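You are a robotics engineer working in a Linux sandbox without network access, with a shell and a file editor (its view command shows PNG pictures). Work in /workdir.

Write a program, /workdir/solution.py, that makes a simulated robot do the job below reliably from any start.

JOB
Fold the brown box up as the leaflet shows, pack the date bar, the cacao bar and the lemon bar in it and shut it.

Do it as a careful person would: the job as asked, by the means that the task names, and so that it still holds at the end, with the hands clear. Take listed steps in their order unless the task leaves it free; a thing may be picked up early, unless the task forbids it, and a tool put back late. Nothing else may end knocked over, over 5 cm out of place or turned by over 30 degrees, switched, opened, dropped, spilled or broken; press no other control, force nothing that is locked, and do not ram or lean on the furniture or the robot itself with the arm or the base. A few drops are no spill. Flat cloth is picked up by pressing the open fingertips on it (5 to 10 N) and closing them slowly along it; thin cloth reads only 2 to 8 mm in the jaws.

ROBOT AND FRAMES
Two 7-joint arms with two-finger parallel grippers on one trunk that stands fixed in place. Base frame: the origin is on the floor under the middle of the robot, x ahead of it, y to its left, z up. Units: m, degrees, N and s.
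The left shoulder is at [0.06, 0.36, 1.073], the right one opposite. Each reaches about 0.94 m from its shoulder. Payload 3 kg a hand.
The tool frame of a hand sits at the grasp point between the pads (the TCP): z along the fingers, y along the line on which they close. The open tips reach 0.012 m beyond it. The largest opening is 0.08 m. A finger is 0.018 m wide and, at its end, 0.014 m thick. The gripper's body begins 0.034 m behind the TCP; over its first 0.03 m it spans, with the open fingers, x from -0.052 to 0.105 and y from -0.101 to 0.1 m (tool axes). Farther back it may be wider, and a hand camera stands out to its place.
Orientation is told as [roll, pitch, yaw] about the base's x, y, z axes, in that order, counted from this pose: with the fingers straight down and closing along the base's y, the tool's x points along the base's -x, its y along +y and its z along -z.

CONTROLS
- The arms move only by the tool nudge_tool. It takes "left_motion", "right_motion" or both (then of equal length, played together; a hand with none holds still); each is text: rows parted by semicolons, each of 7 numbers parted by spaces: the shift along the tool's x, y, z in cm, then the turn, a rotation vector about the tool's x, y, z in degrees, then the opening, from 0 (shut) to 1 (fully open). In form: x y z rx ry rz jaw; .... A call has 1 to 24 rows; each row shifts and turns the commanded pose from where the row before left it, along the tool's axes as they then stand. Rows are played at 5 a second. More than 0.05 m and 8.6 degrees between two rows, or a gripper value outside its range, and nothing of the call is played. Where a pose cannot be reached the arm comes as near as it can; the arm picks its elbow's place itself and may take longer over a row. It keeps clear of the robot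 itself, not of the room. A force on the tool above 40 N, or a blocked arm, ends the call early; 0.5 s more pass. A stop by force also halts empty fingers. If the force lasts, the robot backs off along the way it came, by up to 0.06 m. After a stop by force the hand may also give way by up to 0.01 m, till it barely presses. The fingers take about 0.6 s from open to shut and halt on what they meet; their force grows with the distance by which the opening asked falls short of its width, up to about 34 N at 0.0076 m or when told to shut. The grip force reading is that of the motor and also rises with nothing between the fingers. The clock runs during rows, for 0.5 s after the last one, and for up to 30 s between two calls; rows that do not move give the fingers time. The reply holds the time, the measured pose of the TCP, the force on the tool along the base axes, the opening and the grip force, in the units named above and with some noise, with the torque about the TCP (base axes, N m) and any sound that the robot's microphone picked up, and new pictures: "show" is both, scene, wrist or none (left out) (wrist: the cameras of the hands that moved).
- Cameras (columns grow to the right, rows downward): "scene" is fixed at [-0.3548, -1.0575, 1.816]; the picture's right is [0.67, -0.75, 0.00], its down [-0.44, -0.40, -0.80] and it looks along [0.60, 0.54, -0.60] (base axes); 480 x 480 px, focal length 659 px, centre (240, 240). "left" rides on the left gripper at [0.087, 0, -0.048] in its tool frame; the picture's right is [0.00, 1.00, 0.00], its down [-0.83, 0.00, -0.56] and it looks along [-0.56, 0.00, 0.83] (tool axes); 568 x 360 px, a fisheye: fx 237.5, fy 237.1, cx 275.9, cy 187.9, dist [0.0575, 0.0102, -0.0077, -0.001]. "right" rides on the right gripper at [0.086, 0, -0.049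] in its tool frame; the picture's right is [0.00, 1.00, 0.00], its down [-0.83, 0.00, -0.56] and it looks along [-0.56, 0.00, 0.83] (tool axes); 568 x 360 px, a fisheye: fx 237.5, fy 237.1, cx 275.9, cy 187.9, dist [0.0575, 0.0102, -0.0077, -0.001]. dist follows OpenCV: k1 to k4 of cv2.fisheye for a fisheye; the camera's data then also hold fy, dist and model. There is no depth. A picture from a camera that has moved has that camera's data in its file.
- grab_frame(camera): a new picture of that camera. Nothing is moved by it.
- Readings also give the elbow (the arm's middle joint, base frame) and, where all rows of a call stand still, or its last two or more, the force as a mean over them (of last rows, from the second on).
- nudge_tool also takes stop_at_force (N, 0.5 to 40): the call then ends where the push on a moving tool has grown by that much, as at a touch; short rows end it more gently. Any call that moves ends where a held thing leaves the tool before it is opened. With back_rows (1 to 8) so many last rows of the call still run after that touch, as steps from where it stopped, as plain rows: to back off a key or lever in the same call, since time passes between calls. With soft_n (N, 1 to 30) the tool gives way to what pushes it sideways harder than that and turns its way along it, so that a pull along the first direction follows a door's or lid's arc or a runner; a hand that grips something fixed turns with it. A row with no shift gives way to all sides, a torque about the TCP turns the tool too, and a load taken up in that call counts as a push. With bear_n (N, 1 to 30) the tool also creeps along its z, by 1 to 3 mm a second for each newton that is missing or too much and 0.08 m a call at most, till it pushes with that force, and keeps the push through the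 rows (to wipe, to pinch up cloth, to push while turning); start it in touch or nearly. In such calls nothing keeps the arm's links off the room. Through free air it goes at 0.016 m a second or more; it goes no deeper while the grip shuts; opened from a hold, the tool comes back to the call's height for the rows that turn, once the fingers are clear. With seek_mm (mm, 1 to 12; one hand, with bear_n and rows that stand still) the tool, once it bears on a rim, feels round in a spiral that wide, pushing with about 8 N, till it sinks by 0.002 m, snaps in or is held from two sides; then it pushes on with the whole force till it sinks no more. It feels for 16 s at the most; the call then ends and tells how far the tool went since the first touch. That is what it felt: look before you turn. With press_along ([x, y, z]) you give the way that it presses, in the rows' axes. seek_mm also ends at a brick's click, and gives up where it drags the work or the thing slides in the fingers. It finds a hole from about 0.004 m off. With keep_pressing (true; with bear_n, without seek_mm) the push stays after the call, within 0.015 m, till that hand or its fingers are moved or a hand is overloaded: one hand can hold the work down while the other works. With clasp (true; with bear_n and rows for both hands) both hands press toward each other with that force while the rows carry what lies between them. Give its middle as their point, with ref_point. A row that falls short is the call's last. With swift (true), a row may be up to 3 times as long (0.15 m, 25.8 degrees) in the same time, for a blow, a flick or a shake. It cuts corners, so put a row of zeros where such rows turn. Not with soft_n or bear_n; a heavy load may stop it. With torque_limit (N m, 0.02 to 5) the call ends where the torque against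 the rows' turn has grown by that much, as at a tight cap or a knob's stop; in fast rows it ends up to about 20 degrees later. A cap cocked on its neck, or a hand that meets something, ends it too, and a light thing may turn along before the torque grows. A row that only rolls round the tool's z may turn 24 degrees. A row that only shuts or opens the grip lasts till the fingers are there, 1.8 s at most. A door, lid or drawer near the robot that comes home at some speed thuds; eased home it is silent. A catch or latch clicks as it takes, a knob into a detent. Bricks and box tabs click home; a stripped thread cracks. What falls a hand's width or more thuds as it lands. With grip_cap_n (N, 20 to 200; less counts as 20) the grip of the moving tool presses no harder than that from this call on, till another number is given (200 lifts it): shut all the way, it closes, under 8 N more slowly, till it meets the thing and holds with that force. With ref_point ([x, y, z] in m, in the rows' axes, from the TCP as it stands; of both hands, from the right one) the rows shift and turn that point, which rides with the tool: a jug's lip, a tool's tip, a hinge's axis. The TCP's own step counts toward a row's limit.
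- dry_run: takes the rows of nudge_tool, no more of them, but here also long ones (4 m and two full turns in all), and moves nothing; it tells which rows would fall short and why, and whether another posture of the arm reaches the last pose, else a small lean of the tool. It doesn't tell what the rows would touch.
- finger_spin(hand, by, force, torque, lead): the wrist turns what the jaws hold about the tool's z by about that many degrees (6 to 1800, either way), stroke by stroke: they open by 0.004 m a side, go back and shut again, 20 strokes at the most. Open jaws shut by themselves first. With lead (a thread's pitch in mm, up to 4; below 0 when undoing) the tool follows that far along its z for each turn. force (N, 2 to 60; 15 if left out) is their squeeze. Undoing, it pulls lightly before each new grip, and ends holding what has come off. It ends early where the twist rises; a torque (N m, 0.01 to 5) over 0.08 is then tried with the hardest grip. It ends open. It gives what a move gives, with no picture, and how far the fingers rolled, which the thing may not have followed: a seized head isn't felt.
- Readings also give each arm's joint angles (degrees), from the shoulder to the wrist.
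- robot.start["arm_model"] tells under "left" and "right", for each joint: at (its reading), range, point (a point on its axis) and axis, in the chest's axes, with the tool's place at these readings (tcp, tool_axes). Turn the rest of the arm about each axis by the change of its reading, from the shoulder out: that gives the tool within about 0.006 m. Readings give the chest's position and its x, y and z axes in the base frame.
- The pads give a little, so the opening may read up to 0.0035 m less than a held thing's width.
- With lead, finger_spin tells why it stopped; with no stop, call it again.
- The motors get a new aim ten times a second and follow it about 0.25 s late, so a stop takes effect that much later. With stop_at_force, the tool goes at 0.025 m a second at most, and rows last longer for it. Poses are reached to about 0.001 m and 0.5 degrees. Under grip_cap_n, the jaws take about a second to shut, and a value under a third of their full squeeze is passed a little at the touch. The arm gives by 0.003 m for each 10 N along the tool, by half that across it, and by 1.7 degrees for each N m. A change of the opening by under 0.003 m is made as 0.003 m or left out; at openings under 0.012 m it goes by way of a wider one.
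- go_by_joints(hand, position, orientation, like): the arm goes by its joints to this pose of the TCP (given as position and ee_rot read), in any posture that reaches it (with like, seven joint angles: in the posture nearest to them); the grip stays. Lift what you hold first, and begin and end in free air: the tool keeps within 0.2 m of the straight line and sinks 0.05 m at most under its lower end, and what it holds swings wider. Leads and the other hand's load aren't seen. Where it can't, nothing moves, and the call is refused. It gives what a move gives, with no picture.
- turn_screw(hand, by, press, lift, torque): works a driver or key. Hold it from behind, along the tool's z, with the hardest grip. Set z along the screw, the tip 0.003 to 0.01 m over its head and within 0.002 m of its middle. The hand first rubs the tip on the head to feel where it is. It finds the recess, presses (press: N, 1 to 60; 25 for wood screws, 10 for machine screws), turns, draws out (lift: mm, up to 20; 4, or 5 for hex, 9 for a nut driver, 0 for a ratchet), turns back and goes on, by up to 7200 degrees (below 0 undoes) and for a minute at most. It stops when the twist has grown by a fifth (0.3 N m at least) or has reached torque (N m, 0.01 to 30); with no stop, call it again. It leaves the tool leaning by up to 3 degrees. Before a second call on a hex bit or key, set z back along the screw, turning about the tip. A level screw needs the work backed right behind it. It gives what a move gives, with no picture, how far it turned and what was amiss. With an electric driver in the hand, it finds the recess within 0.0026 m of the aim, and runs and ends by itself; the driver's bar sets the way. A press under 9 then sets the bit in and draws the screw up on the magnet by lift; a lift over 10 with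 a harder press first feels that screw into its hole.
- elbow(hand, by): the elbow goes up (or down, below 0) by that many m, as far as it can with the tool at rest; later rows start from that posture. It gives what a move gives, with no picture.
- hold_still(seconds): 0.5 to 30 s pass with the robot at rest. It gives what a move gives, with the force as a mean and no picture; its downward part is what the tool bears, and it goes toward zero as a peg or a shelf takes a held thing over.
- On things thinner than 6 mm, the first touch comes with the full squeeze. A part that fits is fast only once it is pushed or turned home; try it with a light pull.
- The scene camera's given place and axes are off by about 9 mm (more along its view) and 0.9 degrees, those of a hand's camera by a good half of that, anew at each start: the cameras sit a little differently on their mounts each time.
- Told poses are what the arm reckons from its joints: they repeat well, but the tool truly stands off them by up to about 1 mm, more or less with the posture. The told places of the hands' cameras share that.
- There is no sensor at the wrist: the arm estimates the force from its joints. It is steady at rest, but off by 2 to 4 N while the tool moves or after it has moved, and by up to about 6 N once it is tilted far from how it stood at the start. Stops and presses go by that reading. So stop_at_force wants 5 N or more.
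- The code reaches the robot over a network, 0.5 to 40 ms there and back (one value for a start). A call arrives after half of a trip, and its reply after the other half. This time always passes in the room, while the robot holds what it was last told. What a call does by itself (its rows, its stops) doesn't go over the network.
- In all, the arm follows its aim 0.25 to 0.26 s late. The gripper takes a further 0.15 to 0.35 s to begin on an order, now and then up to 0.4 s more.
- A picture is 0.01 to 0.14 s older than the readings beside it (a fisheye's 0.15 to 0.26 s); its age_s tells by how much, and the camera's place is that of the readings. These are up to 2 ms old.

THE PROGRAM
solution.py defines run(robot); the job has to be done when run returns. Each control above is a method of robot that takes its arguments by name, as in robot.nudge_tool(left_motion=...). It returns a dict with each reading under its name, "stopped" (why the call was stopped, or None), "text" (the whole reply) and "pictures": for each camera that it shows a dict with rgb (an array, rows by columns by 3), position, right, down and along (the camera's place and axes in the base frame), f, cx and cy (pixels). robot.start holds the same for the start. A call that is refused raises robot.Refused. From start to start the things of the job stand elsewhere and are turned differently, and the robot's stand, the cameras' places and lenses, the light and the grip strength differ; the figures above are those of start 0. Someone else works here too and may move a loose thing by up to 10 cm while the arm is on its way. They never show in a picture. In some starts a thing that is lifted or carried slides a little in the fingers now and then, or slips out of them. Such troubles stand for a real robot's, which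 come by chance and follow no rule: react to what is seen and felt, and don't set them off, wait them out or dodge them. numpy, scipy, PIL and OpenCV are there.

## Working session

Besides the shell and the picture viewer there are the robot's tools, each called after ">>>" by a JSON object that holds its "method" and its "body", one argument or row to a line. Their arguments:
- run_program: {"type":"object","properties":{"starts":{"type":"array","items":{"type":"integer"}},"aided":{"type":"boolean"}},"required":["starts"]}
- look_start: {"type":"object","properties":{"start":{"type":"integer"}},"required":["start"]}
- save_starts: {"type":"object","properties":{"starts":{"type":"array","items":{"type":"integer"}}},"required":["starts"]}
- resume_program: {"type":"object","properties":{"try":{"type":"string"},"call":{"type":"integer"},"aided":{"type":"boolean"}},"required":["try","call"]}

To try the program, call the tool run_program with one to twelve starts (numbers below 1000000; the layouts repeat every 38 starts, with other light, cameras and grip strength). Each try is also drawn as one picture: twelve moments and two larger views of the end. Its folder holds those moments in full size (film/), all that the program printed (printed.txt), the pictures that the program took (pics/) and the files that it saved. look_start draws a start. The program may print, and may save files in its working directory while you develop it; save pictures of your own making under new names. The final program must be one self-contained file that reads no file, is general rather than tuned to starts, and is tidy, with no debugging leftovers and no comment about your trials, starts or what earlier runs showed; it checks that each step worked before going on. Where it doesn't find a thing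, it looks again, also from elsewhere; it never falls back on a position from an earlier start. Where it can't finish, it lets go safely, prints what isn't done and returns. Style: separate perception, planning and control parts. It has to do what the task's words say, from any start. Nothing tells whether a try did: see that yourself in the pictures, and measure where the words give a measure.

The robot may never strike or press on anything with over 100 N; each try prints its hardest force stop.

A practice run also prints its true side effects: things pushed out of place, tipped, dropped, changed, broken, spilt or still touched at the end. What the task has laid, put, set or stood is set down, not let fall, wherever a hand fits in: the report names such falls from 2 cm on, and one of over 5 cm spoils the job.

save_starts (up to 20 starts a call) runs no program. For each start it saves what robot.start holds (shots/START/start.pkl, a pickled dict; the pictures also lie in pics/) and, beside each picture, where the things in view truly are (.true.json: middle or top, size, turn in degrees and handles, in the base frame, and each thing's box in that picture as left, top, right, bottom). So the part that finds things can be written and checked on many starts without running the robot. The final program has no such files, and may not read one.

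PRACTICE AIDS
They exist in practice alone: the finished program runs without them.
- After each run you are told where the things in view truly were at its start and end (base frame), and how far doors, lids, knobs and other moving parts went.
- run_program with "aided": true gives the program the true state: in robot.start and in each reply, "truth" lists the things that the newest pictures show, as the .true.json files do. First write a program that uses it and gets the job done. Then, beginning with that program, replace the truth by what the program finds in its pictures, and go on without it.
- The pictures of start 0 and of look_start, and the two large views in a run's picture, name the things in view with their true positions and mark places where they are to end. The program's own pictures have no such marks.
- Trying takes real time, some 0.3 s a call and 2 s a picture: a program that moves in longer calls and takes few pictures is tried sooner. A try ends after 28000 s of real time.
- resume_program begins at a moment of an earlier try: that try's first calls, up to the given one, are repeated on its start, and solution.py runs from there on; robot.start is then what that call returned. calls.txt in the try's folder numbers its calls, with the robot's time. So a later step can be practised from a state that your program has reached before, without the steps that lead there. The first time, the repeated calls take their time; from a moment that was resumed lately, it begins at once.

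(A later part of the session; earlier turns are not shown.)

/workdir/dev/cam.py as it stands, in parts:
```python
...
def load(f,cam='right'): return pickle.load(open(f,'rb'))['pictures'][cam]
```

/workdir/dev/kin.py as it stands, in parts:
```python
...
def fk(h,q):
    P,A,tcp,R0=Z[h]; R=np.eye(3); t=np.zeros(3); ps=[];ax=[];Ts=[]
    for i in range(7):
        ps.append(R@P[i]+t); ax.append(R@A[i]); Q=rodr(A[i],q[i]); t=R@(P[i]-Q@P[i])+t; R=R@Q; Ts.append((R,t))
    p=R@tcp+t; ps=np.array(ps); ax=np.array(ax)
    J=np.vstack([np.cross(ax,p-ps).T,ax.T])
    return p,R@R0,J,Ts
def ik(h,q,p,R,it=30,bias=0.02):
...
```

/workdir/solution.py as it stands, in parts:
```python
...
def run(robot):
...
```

```bash
cd /workdir/dev; cat > sim.py <<'E'
"""Rough local stand-in for the robot, for designing motions."""
import numpy as np, mujoco, cv2, pickle, json, copy
from scipy.spatial.transform import Rotation as Rot
from scipy.spatial import ConvexHull
from kin import fk,ik
R0=np.diag([-1.,1,-1]); H=('left','right'); TZ=0.74
def mx(p): return [(-x,y) for x,y in p]
# name: parent, pivot(x,y), axis, polygon(s), hinge length
side=[(81.5,-68.3),(125,-68.3),(125,68.3),(81.5,68.3)]
fear=[(84.7,-68.3),(123,-68.3),(123,-103),(113,-123),(84.7,-123)]
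bear=[(84.7,68.3),(123,68.3),(123,98),(113,118),(84.7,118)]
wing=[(77,121),(86,123.5),(95,131),(105,145),(113,159),(113,228),(77,240)]
PAN={'base':(None,None,None,[(-81.5,-71.5),(81.5,-71.5),(81.5,71.5),(-81.5,71.5)],0),
'right side':('base',(81.5,0),(0,-1),side,137),'left side':('base',(-81.5,0),(0,1),mx(side),137),
'right front ear':('right side',(103,-68.3),(-1,0),fear,38),'left front ear':('left side',(-103,-68.3),(-1,0),mx(fear),38),
'right back ear':('right side',(103,68.3),(1,0),bear,38),'left back ear':('left side',(-103,68.3),(1,0),mx(bear),38),
'front wall':('base',(0,-71.5),(-1,0),[(-81.5,-71.5),(81.5,-71.5),(81.5,-115),(-81.5,-115)],163),
'wall top':('front wall',(0,-115),(-1,0),[(-78.5,-115),(78.5,-115),(78.5,-121.5),(-78.5,-121.5)],157),
'inner wall':('wall top',(0,-121.5),(-1,0),[(-78.5,-121.5),(78.5,-121.5),(75.5,-162),(-75.5,-162)],157),
'back wall':('base',(0,71.5),(1,0),[(-81.5,71.5),(81.5,71.5),(81.5,114.6),(-81.5,114.6)],163),
'lid':('back wall',(0,114.6),(1,0),[(-77,114.6),(77,114.6),(77,247.4),(-77,247.4)],154),
'right lid wing':('lid',(77,180),(0,-1),wing,119),'left lid wing':('lid',(-77,180),(0,1),mx(wing),119),
'lid flap':('lid',(0,247.4),(1,0),[(-73,247.4),(73,247.4),(61,283),(-61,283)],146)}
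def V(a): return ' '.join('%.6g'%x for x in np.ravel(a))
def build(P):
    asset='';
    def panel(n):
        nonlocal asset
        par,pv,ax,poly,L=PAN[n]; k=n.replace(' ','_')
        pts=np.array([(x,y,z) for x,y in poly for z in(-1.5,1.5)])/1000
        area=ConvexHull(np.array(poly)).volume*1e-6
        lo,hi=pts.min(0),pts.max(0)
        if abs(area-(hi-lo)[0]*(hi-lo)[1])<1e-7: g=f'type="box" pos="{V((lo+hi)/2)}" size="{V((hi-lo)/2)}"'
        else: asset+=f'<mesh name="{k}" vertex="{V(pts)}"/>'; g=f'type="mesh" mesh="{k}"'
        s=f'<body name="{k}">' if par else f'<body name="{k}" pos="0 0 0"><freejoint/>'
        if par: s+=f'<joint name="{k}" pos="{pv[0]/1000} {pv[1]/1000} 0" axis="{ax[0]} {ax[1]} 0" range="{-1.2} {np.radians(P["limit"].get(n,178))}" armature="2e-5" damping="0.0015" stiffness="1" solreflimit="0.003 1" solimplimit="0.99 0.999 0.001"/>'
        s+=f'<geom name="{k}" {g} mass="{area*P["gsm"]}" friction="{P["mu_card"]}" rgba="0.75 0.55 0.3 1"/>'
        for c in PAN:
            if PAN[c][0]==n: s+=panel(c)
        return s+'</body>'
    box=panel('base')
    hand=[(sx*x,sy*y,z) for sx in(1,-1) for sy in(1,-1) for x,y,z in[(16,92,-34),(17,101,-44),(19,101,-85),(31,30,-85),(31,30,-100),(17,95,-100)]]
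    fing=[(sx*x,y,z) for sx in(1,-1) for x,y,z in[(7.5,7.6,12.2),(7.5,13,12.2),(8.8,7.6,10.7),(8.8,14,10.7),(10.5,26,-22),(10.5,26,-40),(10.5,0.3,-40)]]
    asset+=f'<mesh name="hand" vertex="{V(np.array(hand)/1000)}"/>'
    for s in(1,-1): asset+=f'<mesh name="fing{s}" vertex="{V(np.array(fing)*[1,s,1]/1000)}"/>'
    hands='';eq='';act=''
    for h in H:
        f=''
        for s in(1,-1):
            f+=f'<body name="{h}f{s}" gravcomp="1"><joint name="{h}f{s}" type="slide" axis="0 {s} 0" range="0 0.04" armature="0.3" damping="30"/><geom name="{h}_finger{s}" type="mesh" mesh="fing{s}" mass="0.05" friction="{P["mu_finger"]}" rgba=".85 .85 .85 1" contype="{2 if h=="left" else 4}" conaffinity="{5 if h=="left" else 3}"/>'
            for i,(sz,ps) in enumerate([((8.5,4,8.5),(0,5.5,2.9)),((8.5,2,3),(0,2,8.4)),((8.5,2,3.5),(0,2,-2.1))]):
                f+=f'<geom name="{h}_pad{s}_{i}" type="box" size="{V(np.array(sz)/1000)}" pos="{V(np.array(ps)*[1,s,1]/1000)}" mass="0.001" friction="{P["mu_pad"]}" rgba=".2 .2 .2 1" contype="{2 if h=="left" else 4}" conaffinity="{5 if h=="left" else 3}"/>'
            f+='</body>'
        c=f'contype="{2 if h=="left" else 4}" conaffinity="{5 if h=="left" else 3}" friction="{P["mu_finger"]}" mass="0.001"'
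        hands+=f'''<body name="{h}" gravcomp="1"><freejoint/><inertial pos="0 0 0" mass="3" diaginertia=".03 .03 .03"/>
        <geom name="{h}_body" type="mesh" mesh="hand" {c} rgba=".9 .9 .9 1"/>
        <geom name="{h}_block" type="box" pos="-.040 0 -.064" size=".012 .017 .022" {c} rgba=".15 .15 .15 1"/>
        <geom name="{h}_cam" type="box" pos=".095 0 -.060" euler="0 -0.596 0" size=".014 .014 .014" {c} rgba=".15 .15 .15 1"/>
        <geom name="{h}_stalk" type="box" pos=".057 0 -.078" euler="0 -0.42 0" size=".032 .006 .006" {c} rgba=".15 .15 .15 1"/>
        <geom name="{h}_wrist" type="box" pos="0 0 -.135" size=".040 .040 .035" {c} rgba=".8 .8 .8 1"/>{f}</body>'''
        eq+=f'<joint joint1="{h}f1" joint2="{h}f-1" solref="0.003 1" solimp="0.99 0.999 0.001"/>'
    bars=''.join(f'<body name="{n}"><freejoint/><geom name="{n}" type="box" size=".017 .0475 .0095" mass="0.05" friction="0.5" rgba="{c} 1"/></body>' for n,c in(('date','.7 .1 .1'),('cacao','.1 .2 .7'),('lemon','.9 .8 .1')))
    e=P['edge']
    return f'''<mujoco><compiler angle="radian"/><option timestep="0.001" cone="elliptic" impratio="10" integrator="implicitfast" noslip_iterations="0"><flag multiccd="enable"/></option>
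    <default><geom solref="0.003 1" solimp="0.995 0.999 0.0005"/></default><asset>{asset}</asset><worldbody>
    <geom name="table" type="box" pos="{e+.3} 0.1 {TZ-.015}" size=".3 .72 .015" friction="{P['mu_table']}" rgba=".8 .8 .7 1"/>{box}{hands}{bars}</worldbody><equality>{eq}</equality></mujoco>'''
DEF=dict(gsm=0.5,mu_card=0.4,mu_table=0.42,mu_finger=0.7,mu_pad=0.8,edge=0.53,c=1.0,limit={},latch=True)
LINKS=[(1,(0,-.06,0),(0,.06,0),.065),(2,(0,0,.1),(0,0,.24),.06),(3,(.0825,-.06,.316),(.0825,.06,.316),.06),(4,(0,0,.42),(0,0,.5),.06),(4,(0,.07,.52),(0,.07,.7),.045),(5,(0,-.02,.7),(0,.05,.7),.055),(6,(-.088,0,.66),(-.088,0,.78),.05)]
def capsules(h,q):
    S=np.array([.06,.36 if h=='left' else -.36,1.073]); Ts=fk(h,q)[3]
    return [(Ts[i][0]@(S+a)+Ts[i][1],Ts[i][0]@(S+b)+Ts[i][1],r) for i,a,b,r in LINKS]
def capdist(A,B):
    t=np.linspace(0,1,7)[:,None]; best=9
    for a,b,r in A:
        for c,d,s in B: best=min(best,np.linalg.norm((a+t*(b-a))[:,None]-(c+t*(d-c))[None],axis=2).min()-r-s)
    return best
class Refused(Exception): pass
class Sim:
    Refused=Refused
    def __init__(s,start=1,box=None,seed=0,**kw):
        s.P=dict(DEF,**kw); s.m=m=mujoco.MjModel.from_xml_string(build(s.P)); s.d=d=mujoco.MjData(m); s.rng=np.random.default_rng(seed)
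        st=pickle.load(open(f'/workdir/shots/{start}/start.pkl','rb')); T={}
        for c in['scene','right','left']:
            for t in json.load(open(f'/workdir/shots/{start}/pics/000_{c}.true.json'))['things']: T[t['name']]=t
        def put(n,p,R): a=m.jnt_qposadr[m.body(n).jntadr[0]]; d.qpos[a:a+7]=np.r_[p,Rot.from_matrix(R).as_quat(scalar_first=True)]
        rz=lambda a:Rot.from_euler('z',a,degrees=True).as_matrix()
        b=T['brown box']; box=box or (*b['centre'][:2],b['yaw']); put('base',[*box[:2],TZ+.0015],rz(box[2]))
        for i,n in enumerate(('date','cacao','lemon')):
            t=T[n+' bar']; put(n,[*t['centre'][:2],TZ+.0095],rz(t['yaw']))
        s.q={};s.cmd={};s.aim={};s.jaw={};s.jawq={};s.jawt={};s.K={};s.W={};s.cap={}
        for h in H:
            s.q[h]=np.radians(st[h+'_joint angles']); p,R,_,_=fk(h,s.q[h]); put(h,p,R); s.cmd[h]=(p,R); s.aim[h]=[p.copy(),R.copy()]
            for k in(1,-1): d.joint(f'{h}f{k}').qpos=.04
            s.jaw[h]=.08; s.jawq[h]=[]; s.jawt[h]=.08; s.stiff(h); s.W[h]=np.zeros(6); s.cap[h]=34
        s.names=[n for n in PAN if n!='base']; s.jid=np.array([m.joint(n.replace(' ','_')).id for n in s.names]); s.qa=m.jnt_qposadr[s.jid]
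        s.tmax=np.zeros(len(s.names)); s.ty=np.array([PAN[n][4] for n in s.names])*1e-3*s.P['c']; s.latched=False
        s.tgt={h:s.cmd[h] for h in H}; s.hist=[]; s.frames=[]; s.minarm=9; s.calls=0; s.touch={}; s.bias={h:np.zeros(3) for h in H}; s.maxF=0; s.log=[]
        s.arm_model=st['arm_model']; mujoco.mj_forward(m,d); s.advance(0.1); s.start=s.reply(); s.start['arm_model']=s.arm_model
    def stiff(s,h):
        J=fk(h,s.q[h])[2]; K=np.diag([600,90,400,90,60,150,20.])+J.T@np.diag([1100]*3+[40,40,20.])@J
        s.K[h]=np.linalg.inv(J@np.linalg.inv(K)@J.T+np.diag([1e-4]*3+[2e-3]*3))
    def angles(s): return dict(zip(s.names,np.degrees(s.d.qpos[s.qa]).round(1)))
    def advance(s,T):
        m,d=s.m,s.d
        for _ in range(int(round(T/0.004))):
            th=d.qpos[s.qa]; s.tmax=np.maximum(s.tmax,th); y=np.radians(7.3)
            t0=0.55*np.maximum(0,s.tmax-y); k=s.ty/np.maximum(y,s.tmax-t0)
            if s.P['latch']:
                a=np.degrees(th[6:9])
                if not s.latched and a[0]>84 and a.sum()>264: s.latched=True; s.log.append('click')
                if s.latched: t0[6:9]=np.pi/2; k[6:9]=3
            m.qpos_spring[s.qa]=t0; m.jnt_stiffness[s.jid]=k
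            for h in H:
                b=d.body(h); a=s.aim[h]; p,R=s.tgt[h]; al=0.004/0.09
                a[0]+=(p-a[0])*al; E=R@a[1].T; w=.5*np.array([E[2,1]-E[1,2],E[0,2]-E[2,0],E[1,0]-E[0,1]])*al
                qn=np.zeros(4); Rm=np.zeros(9); n=np.linalg.norm(w)
                if n>1e-12: mujoco.mju_axisAngle2Quat(qn,w/n,n); mujoco.mju_quat2Mat(Rm,qn); a[1]=Rm.reshape(3,3)@a[1]
                Rb=b.xmat.reshape(3,3); E=a[1]@Rb.T; e=np.r_[a[0]-b.xpos,.5*(E[2,1]-E[1,2]),.5*(E[0,2]-E[2,0]),.5*(E[1,0]-E[0,1])]
                va=m.jnt_dofadr[m.body(h).jntadr[0]]; v=d.qvel[va:va+6]
                f=s.K[h]@e-np.r_[v[:3]*160,Rb@v[3:]*3.0]; b.xfrc_applied[:]=f; s.W[h]+=(-f-s.W[h])*0.1
                while s.jawq[h] and s.jawq[h][0][0]<=d.time: s.jaw[h]=s.jawq[h].pop(0)[1]
                s.jawt[h]+=np.clip(s.jaw[h]-s.jawt[h],-.133*.004,.133*.004)
                j=d.joint(h+'f1'); j2=d.joint(h+'f-1'); e=s.jawt[h]-(j.qpos[0]+j2.qpos[0])
                if s.jaw[h]==0 and s.jawt[h]==0: e-=0.004
                F=np.sign(e)*min(s.cap[h],abs(e)*18000 if abs(e)<.001 else 18+(abs(e)-.001)*2400); j.qfrc_applied=F; j2.qfrc_applied=F
            mujoco.mj_step(m,d,4)
            s.maxF=max(s.maxF,*[np.linalg.norm(s.W[h][:3]) for h in H])
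    def contacts(s):
        out={}; f=np.zeros(6)
        for i,c in enumerate(s.d.contact):
            mujoco.mj_contactForce(s.m,s.d,i,f); a,b=sorted([s.m.geom(c.geom1).name,s.m.geom(c.geom2).name])
            if f[0]>0.02: out[(a,b)]=out.get((a,b),0)+f[0]
        return out
    def meas(s,h): b=s.d.body(h); return b.xpos.copy(),b.xmat.reshape(3,3).copy()
    def truth(s):
        b=s.d.body('base'); R=b.xmat.reshape(3,3)
        T=[dict(name='brown box',centre=list(b.xpos.round(4)),yaw=round(np.degrees(np.arctan2(R[1,0],R[0,0])),1),tilt=round(np.degrees(np.arccos(min(1,R[2,2]))),1))]
        T+=[dict(name='brown box '+n,now=float(a)) for n,a in s.angles().items()]
        for n in('date','cacao','lemon'):
            b=s.d.body(n); R=b.xmat.reshape(3,3); T.append(dict(name=n+' bar',centre=list(b.xpos.round(4)),yaw=np.degrees(np.arctan2(R[1,0],R[0,0]))))
        return T
    def reply(s,stopped=None,note=''):
        r=dict(stopped=stopped,t=round(s.d.time,1),pictures={},truth=s.truth())
        for h in H:
            p,R=s.meas(h); r[h+'_position']=list(p.round(4)); r[h+'_ee_rot']=list(Rot.from_matrix(R@R0).as_euler('xyz',degrees=True).round(1))
            r[h+'_contact_force']=list((s.W[h][:3]+s.bias[h]+s.rng.normal(0,.2,3)).round(1)); r[h+'_wrist_torque']=list(s.W[h][3:].round(2))
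            r[h+'_opening']=round(2*s.d.joint(h+'f1').qpos[0],4); r[h+'_grip_force']=abs(float(s.d.joint(h+'f1').qfrc_applied[0])); r[h+'_joint angles']=list(np.degrees(s.q[h]).round(1))
        r['text']='t: %g'%r['t']+(('\n'+stopped) if stopped else '')+note+''.join('\nsound: '+l for l in s.log); s.log=[]
        return r
    def tick(s):
        s.advance(0.1); s.hist.append((s.d.time,s.d.qpos.copy(),dict(s.q)))
        if len(s.hist)%2==0:
            dd=capdist(capsules('left',s.q['left']),capsules('right',s.q['right']))
            if dd<s.minarm: s.minarm=dd; s.minarm_t=s.d.time
            for k,f in s.contacts().items():
                if any(w in k[0]+k[1] for w in('_body','_block','_cam','_stalk','_wrist')) or (k[0].startswith('left_f') or k[0].startswith('left_p')) and (k[1].startswith('right_fi') or k[1].startswith('right_p')):
                    if f>s.touch.get(k,(0,))[0]: s.touch[k]=(round(f,1),round(s.d.time,1))
    def nudge_tool(s,left_motion=None,right_motion=None,stop_at_force=None,show=None,grip_cap_n=None,**kw):
        s.calls+=1
        rows={h:[np.array(r.split(),float) for r in t.split(';')] for h,t in(('left',left_motion),('right',right_motion)) if t}
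        N=len(next(iter(rows.values())))
        for h,rs in rows.items():
            if len(rs)!=N or N>24 or any(np.linalg.norm(r[:3])>5.0001 or np.linalg.norm(r[3:6])>(24 if not r[:5].any() else 8.6) or not 0<=r[6]<=1 for r in rs): raise Refused('bad rows')
            if grip_cap_n: s.cap[h]=min(34,grip_cap_n)
        W0={h:s.W[h][:3].copy() for h in H}; stopped=None; note=''; lat={h:s.rng.uniform(.15,.35)+(s.rng.random()<.1)*s.rng.uniform(0,.4) for h in H}
        for i in range(N):
            sub=2
            if stop_at_force: sub=max(2,*[int(np.ceil(np.linalg.norm(rs[i][:3])/.25)) for rs in rows.values()])
            c0=dict(s.cmd)
            for h in rows:
                j=rows[h][i][6]*.08; last=s.jawq[h][-1][1] if s.jawq[h] else s.jaw[h]
                if abs(j-last)>.0015: s.jawq[h].append((s.d.time+lat[h],j))
            for k in range(1,sub+1):
                for h in rows:
                    r=rows[h][i]; p,R=c0[h]; s.cmd[h]=(p+R@r[:3]/100*k/sub,R@Rot.from_rotvec(r[3:6]*k/sub,degrees=True).as_matrix())
                    s.q[h],e,er=ik(h,s.q[h],*s.cmd[h],it=12); s.tgt[h]=fk(h,s.q[h])[:2]; s.stiff(h)
                    if (e>.001 or er>.5) and not note: note=f'\n{h} hand out of reach: row {i+1} short by {e:.3f} m {er:.1f} deg q {np.degrees(s.q[h]).round()}'
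                    v=R@r[:3]
                    if np.linalg.norm(v)>0: s.bias[h]=-1.0*v/np.linalg.norm(v)+s.rng.normal(0,.4,3)
                s.tick()
                for h in rows:
                    if np.linalg.norm(s.W[h][:3])>40 or stop_at_force and np.linalg.norm(s.W[h][:3]-W0[h])>stop_at_force: stopped=f'stopped in row {i+1} ({h} hand): force {np.linalg.norm(s.W[h][:3]):.0f} N; the commanded pose is now the measured one'
                if stopped: break
            if stopped:
                s.tick()
                for h in rows: s.cmd[h]=s.tgt[h]=s.meas(h)
                break
        for _ in range(5): s.tick()
        return s.reply(stopped,note)
    def hold_still(s,seconds):
        for _ in range(int(seconds*10)): s.tick()
        return s.reply()
    def grab_frame(s,camera): return dict(stopped=None,text='taken',truth=s.truth(),pictures={})
    def dry_run(s,**k): return dict(text='n/a')
    def summary(s): print('sim t %.1f calls %d  min arm gap %.3f (t=%.1f) maxF %.0f latched %s'%(s.d.time,s.calls,s.minarm,getattr(s,'minarm_t',0),s.maxF,s.latched),'\n odd touches',s.touch,'\n',{k:float(v) for k,v in s.angles().items()})
    # ---- drawing
    def draw(s,t=None,az=0,el=30,centre=None,span=0.4,size=380,arms=False):
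        m=s.m; d=mujoco.MjData(m); tt,qp,q=s.hist[-1] if t is None else min(s.hist,key=lambda x:abs(x[0]-t)); d.qpos[:]=qp; mujoco.mj_kinematics(m,d)
        c=d.body('base').xpos+[0,0,.03] if centre is None else np.array(centre)
        a,e=np.radians([az,el]); f=np.array([np.cos(a)*np.cos(e),np.sin(a)*np.cos(e),-np.sin(e)]); r=np.array([np.sin(a),-np.cos(a),0]); dn=np.cross(f,r); M=np.array([r,dn,f])*size/span
        im=np.full((size,size,3),255,np.uint8); zb=np.full((size,size),1e9,np.float32); X,Y=np.meshgrid(np.arange(size),np.arange(size)); ids=np.full((size,size),-1,np.int32); fid=0
        solids=[]
        for g in range(m.ngeom):
            if m.geom_type[g]==6: v=np.array([[x,y,z] for x in(-1,1) for y in(-1,1) for z in(-1,1)])*m.geom_size[g]
            else: k=m.geom_dataid[g]; v=m.mesh_vert[m.mesh_vertadr[k]:][:m.mesh_vertnum[k]]
            solids.append((v@d.geom_xmat[g].reshape(3,3).T+d.geom_xpos[g],m.geom_rgba[g][:3]))
        if arms:
            sp=np.array([[x,y,z] for x in(-1,0,1) for y in(-1,0,1) for z in(-1,0,1) if x or y or z],float); sp/=np.linalg.norm(sp,axis=1)[:,None]
            for h in H:
                for a_,b_,r_ in capsules(h,q[h]): solids.append((np.vstack([a_+sp*r_,b_+sp*r_]),np.array([.7,.8,.9])))
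        for v,col in solids:
            u=(v-c)@M.T+[size/2,size/2,0]; hl=ConvexHull(u); seen={}
            for tri,eq in zip(hl.simplices,hl.equations):
                if eq[2]>-1e-3: continue
                k=seen.setdefault(tuple(eq[:3].round(2)),fid+len(seen)); x0,y0=np.clip(u[tri,:2].min(0).astype(int),0,size); x1,y1=np.clip(u[tri,:2].max(0).astype(int)+2,0,size)
                if x1<=x0 or y1<=y0: continue
                mk=np.zeros((y1-y0,x1-x0),np.uint8); cv2.fillConvexPoly(mk,((u[tri,:2]-[x0,y0])*16).astype(np.int32),1,8,4); sl=np.s_[y0:y1,x0:x1]
                z=np.clip(-(eq[0]*X[sl]+eq[1]*Y[sl]+eq[3])/eq[2],u[tri,2].min(),u[tri,2].max()); w=(mk>0)&(z<zb[sl]); zb[sl][w]=z[w]; ids[sl][w]=k
                im[sl][w]=col[::-1]*255*(0.6+0.4*abs(eq[:3]@[.3,.6,.74]))
            fid+=len(seen)
        ed=(ids!=np.roll(ids,1,0))|(ids!=np.roll(ids,1,1)); im[ed]=im[ed]*0.55
        cv2.putText(im,'%.1f'%tt,(4,16),0,.55,(0,0,255),1); return im
    def film(s,ts,name='/workdir/dev/v/f.png',cols=4,**kw):
        ims=[s.draw(t,**kw) for t in ts]
        while len(ims)%cols: ims.append(ims[0]*0)
        cv2.imwrite(name,np.vstack([np.hstack(ims[i:i+cols]) for i in range(0,len(ims),cols)]))
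E
cat > /tmp/t1.py <<'E'
import sys,time; sys.path.insert(0,'/workdir/dev'); from sim import *
import importlib.util
sp=importlib.util.spec_from_file_location('sol',sys.argv[1]); sol=importlib.util.module_from_spec(sp); sp.loader.exec_module(sol)
t=time.time(); s=Sim(int(sys.argv[2])); sol.run(s); s.summary(); print(time.time()-t)
s.film(np.linspace(5,s.d.time,8),az=70,el=20)
E
python3 /tmp/t1.py /workdir/runs/011_start1/solution.py 1 | cut -c1-150
```

```text
  > right hand out of reach: row 10 short by 0.005 m 1.3 deg q [ 28.  -4. -12. 153. -98.  12. 114.]
down t 5.3 l: err [ 0.4902 -0.1441  7.2   ] F [-2.9  3.4 11.8] r: err [ 0.0923 -0.068   0.0044] F [-0.5 -0.6  1.3]
dragged t 7.4 l: err [ 3.9171 -0.4368  7.3   ] F [3.5 0.  9.1] r: err [ 0.0923 -0.068   0.0044] F [-0.2 -0.7  1.2]
 | box [np.float64(0.6203), np.float64(-0.1613), np.float64(0.7415)] 178.2 0.0 {'right side': 0.0, 'left side': 0.0, 'right front ear': 0.0, 'left fro
 | box [np.float64(0.6203), np.float64(-0.1613), np.float64(0.7415)] 178.2 0.0 {'right side': 0.1, 'left side': 0.0, 'right front ear': 0.1, 'left fro
low t 9.7 l: err [ 3.9171 -0.5368 13.3   ] F [ 1.2  2.2 18.8] r: err [-0.1565  0.0745 -0.0606] F [-0.9 -0.3 -0.4]
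amax 5 t 11.4 l: err [ 3.9171 -0.5368 13.3   ] F [ 1.3  2.3 19. ] r: err [-0.8125 -0.1268 -0.7748] F [-1.6 -0.5 -2.5]
held 3.9
amax 10 t 12.9 l: err [ 3.8171 -0.6368 13.4   ] F [ 0.9  2.5 19.1] r: err [-1.0779 -0.1154 -1.3543] F [-0.9 -0.6 -4.2]
held 7.3
amax 20 t 14.6 l: err [ 3.8171 -0.7368 13.3   ] F [ 1.2  2.3 18.9] r: err [-1.387  -0.1616 -1.2462] F [-2.2  0.2 -3.8]
held 17.7
amax 30 t 16.3 l: err [ 3.8171 -0.8368 13.3   ] F [ 0.8  2.3 18.9] r: err [-1.6531 -0.1684 -1.1288] F [-2.6 -0.9 -4. ]
held 27.6
amax 30 t 17.8 l: err [ 3.8171 -0.9368 13.3   ] F [ 0.9  1.8 18.4] r: err [-1.6531 -0.2684 -1.1288] F [-2.9 -0.7 -3.3]
held 27.6
back t 19.1 l: err [ 3.7171 -1.0368 13.3   ] F [ 1.1  1.6 18.6] r: err [ 0.1223 -0.0279  0.0222] F [-0.2  0.7  0.3]
free 11.1
amax 60 t 22.2 l: err [ 3.7171 -1.0368 13.3   ] F [ 1.1  1.8 18.8] r: err [-2.99   -0.0493 -0.9254] F [-5.3 -1.1 -1.7]
held 53.7
back t 23.9 l: err [ 3.7171 -1.1368 13.3   ] F [ 1.2  1.4 18.9] r: err [ 0.1223 -0.0279  0.0222] F [-0.4 -0.4  1.8]
free 25.4
amax 90 t 27.8 l: err [ 3.7171 -1.2368 13.3   ] F [ 1.4  1.1 18.8] r: err [-2.7313  0.4391 -0.0956] F [-6.  -1.   1.2]
held 83.3
back t 29.7 l: err [ 3.7171 -1.2368 13.3   ] F [ 1.3  1.2 18.4] r: err [ 0.1289 -0.0936  0.0124] F [-0.3 -0.6  0.1]
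free 41.6
amax 120 t 34.2 l: err [ 3.6171 -1.3368 13.3   ] F [ 1.   1.2 18.8] r: err [-1.9744  0.8401  0.9746] F [-4.2  0.3  4.4]
held 114.9
back t 36.1 l: err [ 3.6171 -1.5368 13.3   ] F [ 0.9  0.8 18.7] r: err [ 0.1479 -0.0611  0.0237] F [-0.2 -0.   1.3]
free 59.0
amax 145 t 40.4 l: err [ 3.5171 -1.5368 13.3   ] F [ 0.9  0.8 18.8] r: err [-4.2612  1.1697  4.7081] F [-10.3  -1.9  13. ]
held 132.7
back t 42.3 l: err [ 3.5171 -1.6368 13.3   ] F [ 1.   0.8 18.8] r: err [ 0.1466 -0.0965  0.0172] F [ 0.8 -0.2  0.7]
free 68.8
later 68.8
 | box [np.float64(0.621), np.float64(-0.1619), np.float64(0.7415)] 178.7 0.0 {'right side': 68.8, 'left side': 0.1, 'right front ear': -0.0, 'left fr
sim t 46.3 calls 20  min arm gap 0.098 (t=39.3) maxF 18 latched False 
 odd touches {} 
 {'right side': 68.8, 'left side': 0.1, 'right front ear': -0.0, 'left front ear': 0.1, 'right back ear': -0.0, 'left back ear': -0.0, 'front wall': 0
16.60406255722046
```

```bash
cd /workdir; ls; ls dev runs; cat dev/lib1.py; cat solution.py | tail -80
```

```text
dev
pics
runs
shots
solution.py
start0
dev:
cam.py
kin.py
lib0.py
lib1.py
sim.py
v

runs:
003_start26
004_start26
005_start26
006_start1
007_start1
008_start1
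009_start1
010_start1
011_start1
import numpy as np, pickle
from scipy.spatial.transform import Rotation as Rot
np.set_printoptions(precision=4,suppress=True,linewidth=160)
R0=np.diag([-1.,1,-1])
H=('left','right')
def rot_of(r): return Rot.from_euler('xyz',r,degrees=True).as_matrix()@R0
def rot(ax,deg): return Rot.from_rotvec(np.array({'x':[1,0,0],'y':[0,1,0],'z':[0,0,1]}[ax] if isinstance(ax,str) else ax,float)*np.radians(deg)).as_matrix()
def frame(z,x):
    z=np.array(z,float); z/=np.linalg.norm(z); x=np.array(x,float); x=x-z*(x@z); x/=np.linalg.norm(x)
    return np.c_[x,np.cross(z,x),z]
class B:
    def __init__(s,robot):
        s.r=robot; s.last=robot.start; s.jaw={h:min(1,s.last[h+'_opening']/0.08) for h in H}; s.n=0
        s.cmd={h:s.pose(h) for h in H}
    def pose(s,h): return np.array(s.last[h+'_position']),rot_of(s.last[h+'_ee_rot'])
    def F(s,h): return np.array(s.last[h+'_contact_force'])
    def play(s,step=0.03,ang=8,kw={},**paths):
        # paths: hand -> list of (p,R,jaw) of equal length
        cur={h:(*s.cmd[h],s.jaw[h]) for h in paths}; seq={h:[] for h in paths}
        for k in range(len(next(iter(paths.values())))):
            n=1;tg={}
            for h in paths:
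                w=list(paths[h][k])+[None]*3; w=[cur[h][i] if w[i] is None else w[i] for i in range(3)]; w[0]=np.array(w[0],float)
                rv=Rot.from_matrix(cur[h][1].T@w[1]).as_rotvec(); tg[h]=(w,rv)
                n=max(n,int(np.ceil(np.linalg.norm(w[0]-cur[h][0])/step-1e-6)),int(np.ceil(np.degrees(np.linalg.norm(rv))/ang-1e-6)))
            for h in paths:
                w,rv=tg[h]
                for i in range(1,n+1): seq[h].append((cur[h][0]+(w[0]-cur[h][0])*i/n,cur[h][1]@Rot.from_rotvec(rv*i/n).as_matrix(),w[2]))
                cur[h]=tuple(w)
        N=len(next(iter(seq.values())))
        for i in range(0,N,24):
            a={}
            for h in paths:
                p,R=s.cmd[h]; rows=[]
                for q,Q,j in seq[h][i:i+24]:
                    rows.append(' '.join('%.4f'%v for v in [*(R.T@(q-p)*100),*Rot.from_matrix(R.T@Q).as_rotvec(degrees=True),j])); p,R=q,Q; s.jaw[h]=j
                a[h+'_motion']=';'.join(rows); s.cmd[h]=(p,R)
            s.last=s.r.nudge_tool(**a,**kw)
            for ln in s.last['text'].split('\n'):
                if not ln.startswith(('t:','left_','right_','chest','left joints','right joints')): print('  >',ln[:300])
            if 'commanded pose is now' in s.last['text']:
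                for h in paths: s.cmd[h]=s.pose(h)
            if s.last['stopped']: break
        return s.last
    def go(s,h,p=None,R=None,jaw=None,step=0.03,ang=8,**kw):
        return s.play(step,ang,kw,**{h:[(p,R,jaw)]})
    def snap(s,cam,name=None):
        r=s.r.grab_frame(camera=cam)
        if name: pickle.dump(r,open(name+'.pkl','wb'))
        return r
    def angles(s,cams=('scene','left','right'),tag=''):
        T={}
        for c in cams:
            for t in s.snap(c).get('truth',[]): T[t['name']]=t
        b=T.get('brown box',{})
        print(tag,'| box',b.get('centre'),b.get('yaw'),b.get('tilt'),{n[10:]:t['now'] for n,t in T.items() if 'now' in t})
        return T
    def rep(s,tag=''):
        print(tag,'t',s.last['t'],*[f"{h[0]}: err {(s.pose(h)[0]-s.cmd[h][0])*1000} F {s.F(h)}" for h in H])
def boxframe(truth):
    b=[t for t in truth if t['name']=='brown box'][0]
    return np.array([*b['centre'][:2],0.74]),rot('z',b['yaw'])
        # paths: hand -> list of (p,R,jaw) of equal length
        cur={h:(*s.cmd[h],s.jaw[h]) for h in paths}; seq={h:[] for h in paths}
        for k in range(len(next(iter(paths.values())))):
            n=1;tg={}
            for h in paths:
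                w=list(paths[h][k])+[None]*3; w=[cur[h][i] if w[i] is None else w[i] for i in range(3)]; w[0]=np.array(w[0],float)
                rv=Rot.from_matrix(cur[h][1].T@w[1]).as_rotvec(); tg[h]=(w,rv)
                n=max(n,int(np.ceil(np.linalg.norm(w[0]-cur[h][0])/step-1e-6)),int(np.ceil(np.degrees(np.linalg.norm(rv))/ang-1e-6)))
            for h in paths:
                w,rv=tg[h]
                for i in range(1,n+1): seq[h].append((cur[h][0]+(w[0]-cur[h][0])*i/n,cur[h][1]@Rot.from_rotvec(rv*i/n).as_matrix(),w[2]))
                cur[h]=tuple(w)
        N=len(next(iter(seq.values())))
        for i in range(0,N,24):
            a={}
            for h in paths:
                p,R=s.cmd[h]; rows=[]
                for q,Q,j in seq[h][i:i+24]:
                    rows.append(' '.join('%.4f'%v for v in [*(R.T@(q-p)*100),*Rot.from_matrix(R.T@Q).as_rotvec(degrees=True),j])); p,R=q,Q; s.jaw[h]=j
                a[h+'_motion']=';'.join(rows); s.cmd[h]=(p,R)
            s.last=s.r.nudge_tool(**a,**kw)
            for ln in s.last['text'].split('\n'):
                if not ln.startswith(('t:','left_','right_','chest','left joints','right joints')): print('  >',ln[:300])
            if 'commanded pose is now' in s.last['text']:
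                for h in paths: s.cmd[h]=s.pose(h)
            if s.last['stopped']: break
        return s.last
    def go(s,h,p=None,R=None,jaw=None,step=0.03,ang=8,**kw):
        return s.play(step,ang,kw,**{h:[(p,R,jaw)]})
    def snap(s,cam,name=None):
        r=s.r.grab_frame(camera=cam)
        if name: pickle.dump(r,open(name+'.pkl','wb'))
        return r
    def angles(s,cams=('scene','left','right'),tag=''):
        T={}
        for c in cams:
            for t in s.snap(c).get('truth',[]): T[t['name']]=t
        b=T.get('brown box',{})
        print(tag,'| box',b.get('centre'),b.get('yaw'),b.get('tilt'),{n[10:]:t['now'] for n,t in T.items() if 'now' in t})
        return T
    def rep(s,tag=''):
        print(tag,'t',s.last['t'],*[f"{h[0]}: err {(s.pose(h)[0]-s.cmd[h][0])*1000} F {s.F(h)}" for h in H])
def boxframe(truth):
    b=[t for t in truth if t['name']=='brown box'][0]
    return np.array([*b['centre'][:2],0.74]),rot('z',b['yaw'])
import time
def run(robot):
    b=B(robot); o,Rb=boxframe(robot.start['truth'])
    W=lambda x,y,z:o+Rb@np.array([x,y,z])/1000
    RL=Rb@frame([0,0,-1],[0,-1,0])
    RR=Rb@rot('y',42)@frame([0,0,-1],[1,0,0])
    tip=np.array([-0.009,0,0.012])
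    P=lambda x,z:(W(x,55,z)-RR@tip,RR,0)
    b.play(0.04,8,left=[(W(-10,-65,150),RL,0),(W(-10,-65,25),RL,0)],right=[P(175,150),P(175,15)])
    b.go('left',W(-10,-65,8),step=0.004); b.rep('down')
    b.go('left',W(20,-65,8),step=0.004); b.rep('dragged')
    T=b.angles(('right',)); o0=o; 
    hold=W(20,-65,2)
    b.go('left',hold,step=0.004)
    o,Rb=boxframe(list(b.angles(('right',)).values()))
    def side():
        for t in b.snap('right').get('truth',[]):
            if t['name']=='brown box right side': return t['now']
        return b.angles(('scene','left')).get('brown box right side',{}).get('now')
    def C(a):
        t=np.radians(a); e=np.array([np.cos(t),np.sin(t)]); n=np.array([np.sin(t),-np.cos(t)]); h=np.array([81.5,1.5])
        if a<48: q=h+43.5*e+1.5*n+12*np.array([-np.sin(np.radians(42)),-np.cos(np.radians(42))])
        else: q=h+31.5*e+1.5*n
        return P(*q)
    b.go('right',*P(140,-9)); b.go('right',*C(-2)); b.rep('low')
    def sweep(a0,a1): return [C(a) for a in np.linspace(a0,a1,int(abs(a1-a0)/7)+2)]
    a0=-2
    for amax in (5,10,20,30):
        b.play(0.008,8,right=sweep(a0,amax)+[C(amax)]*3); b.rep('amax %g'%amax); print('held',side()); a0=amax
    for amax in (30,60,90,120,145):
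        b.play(0.008,8,right=sweep(a0,amax)+[C(amax)]*3); b.rep('amax %g'%amax); s=side(); print('held',s)
        a0=max(0,amax-75)
        b.play(0.015,8,right=sweep(amax,a0)[::2]+[C(a0)]); b.rep('back'); print('free',side())
    robot.hold_still(seconds=4); print('later',side())
    b.angles()
```

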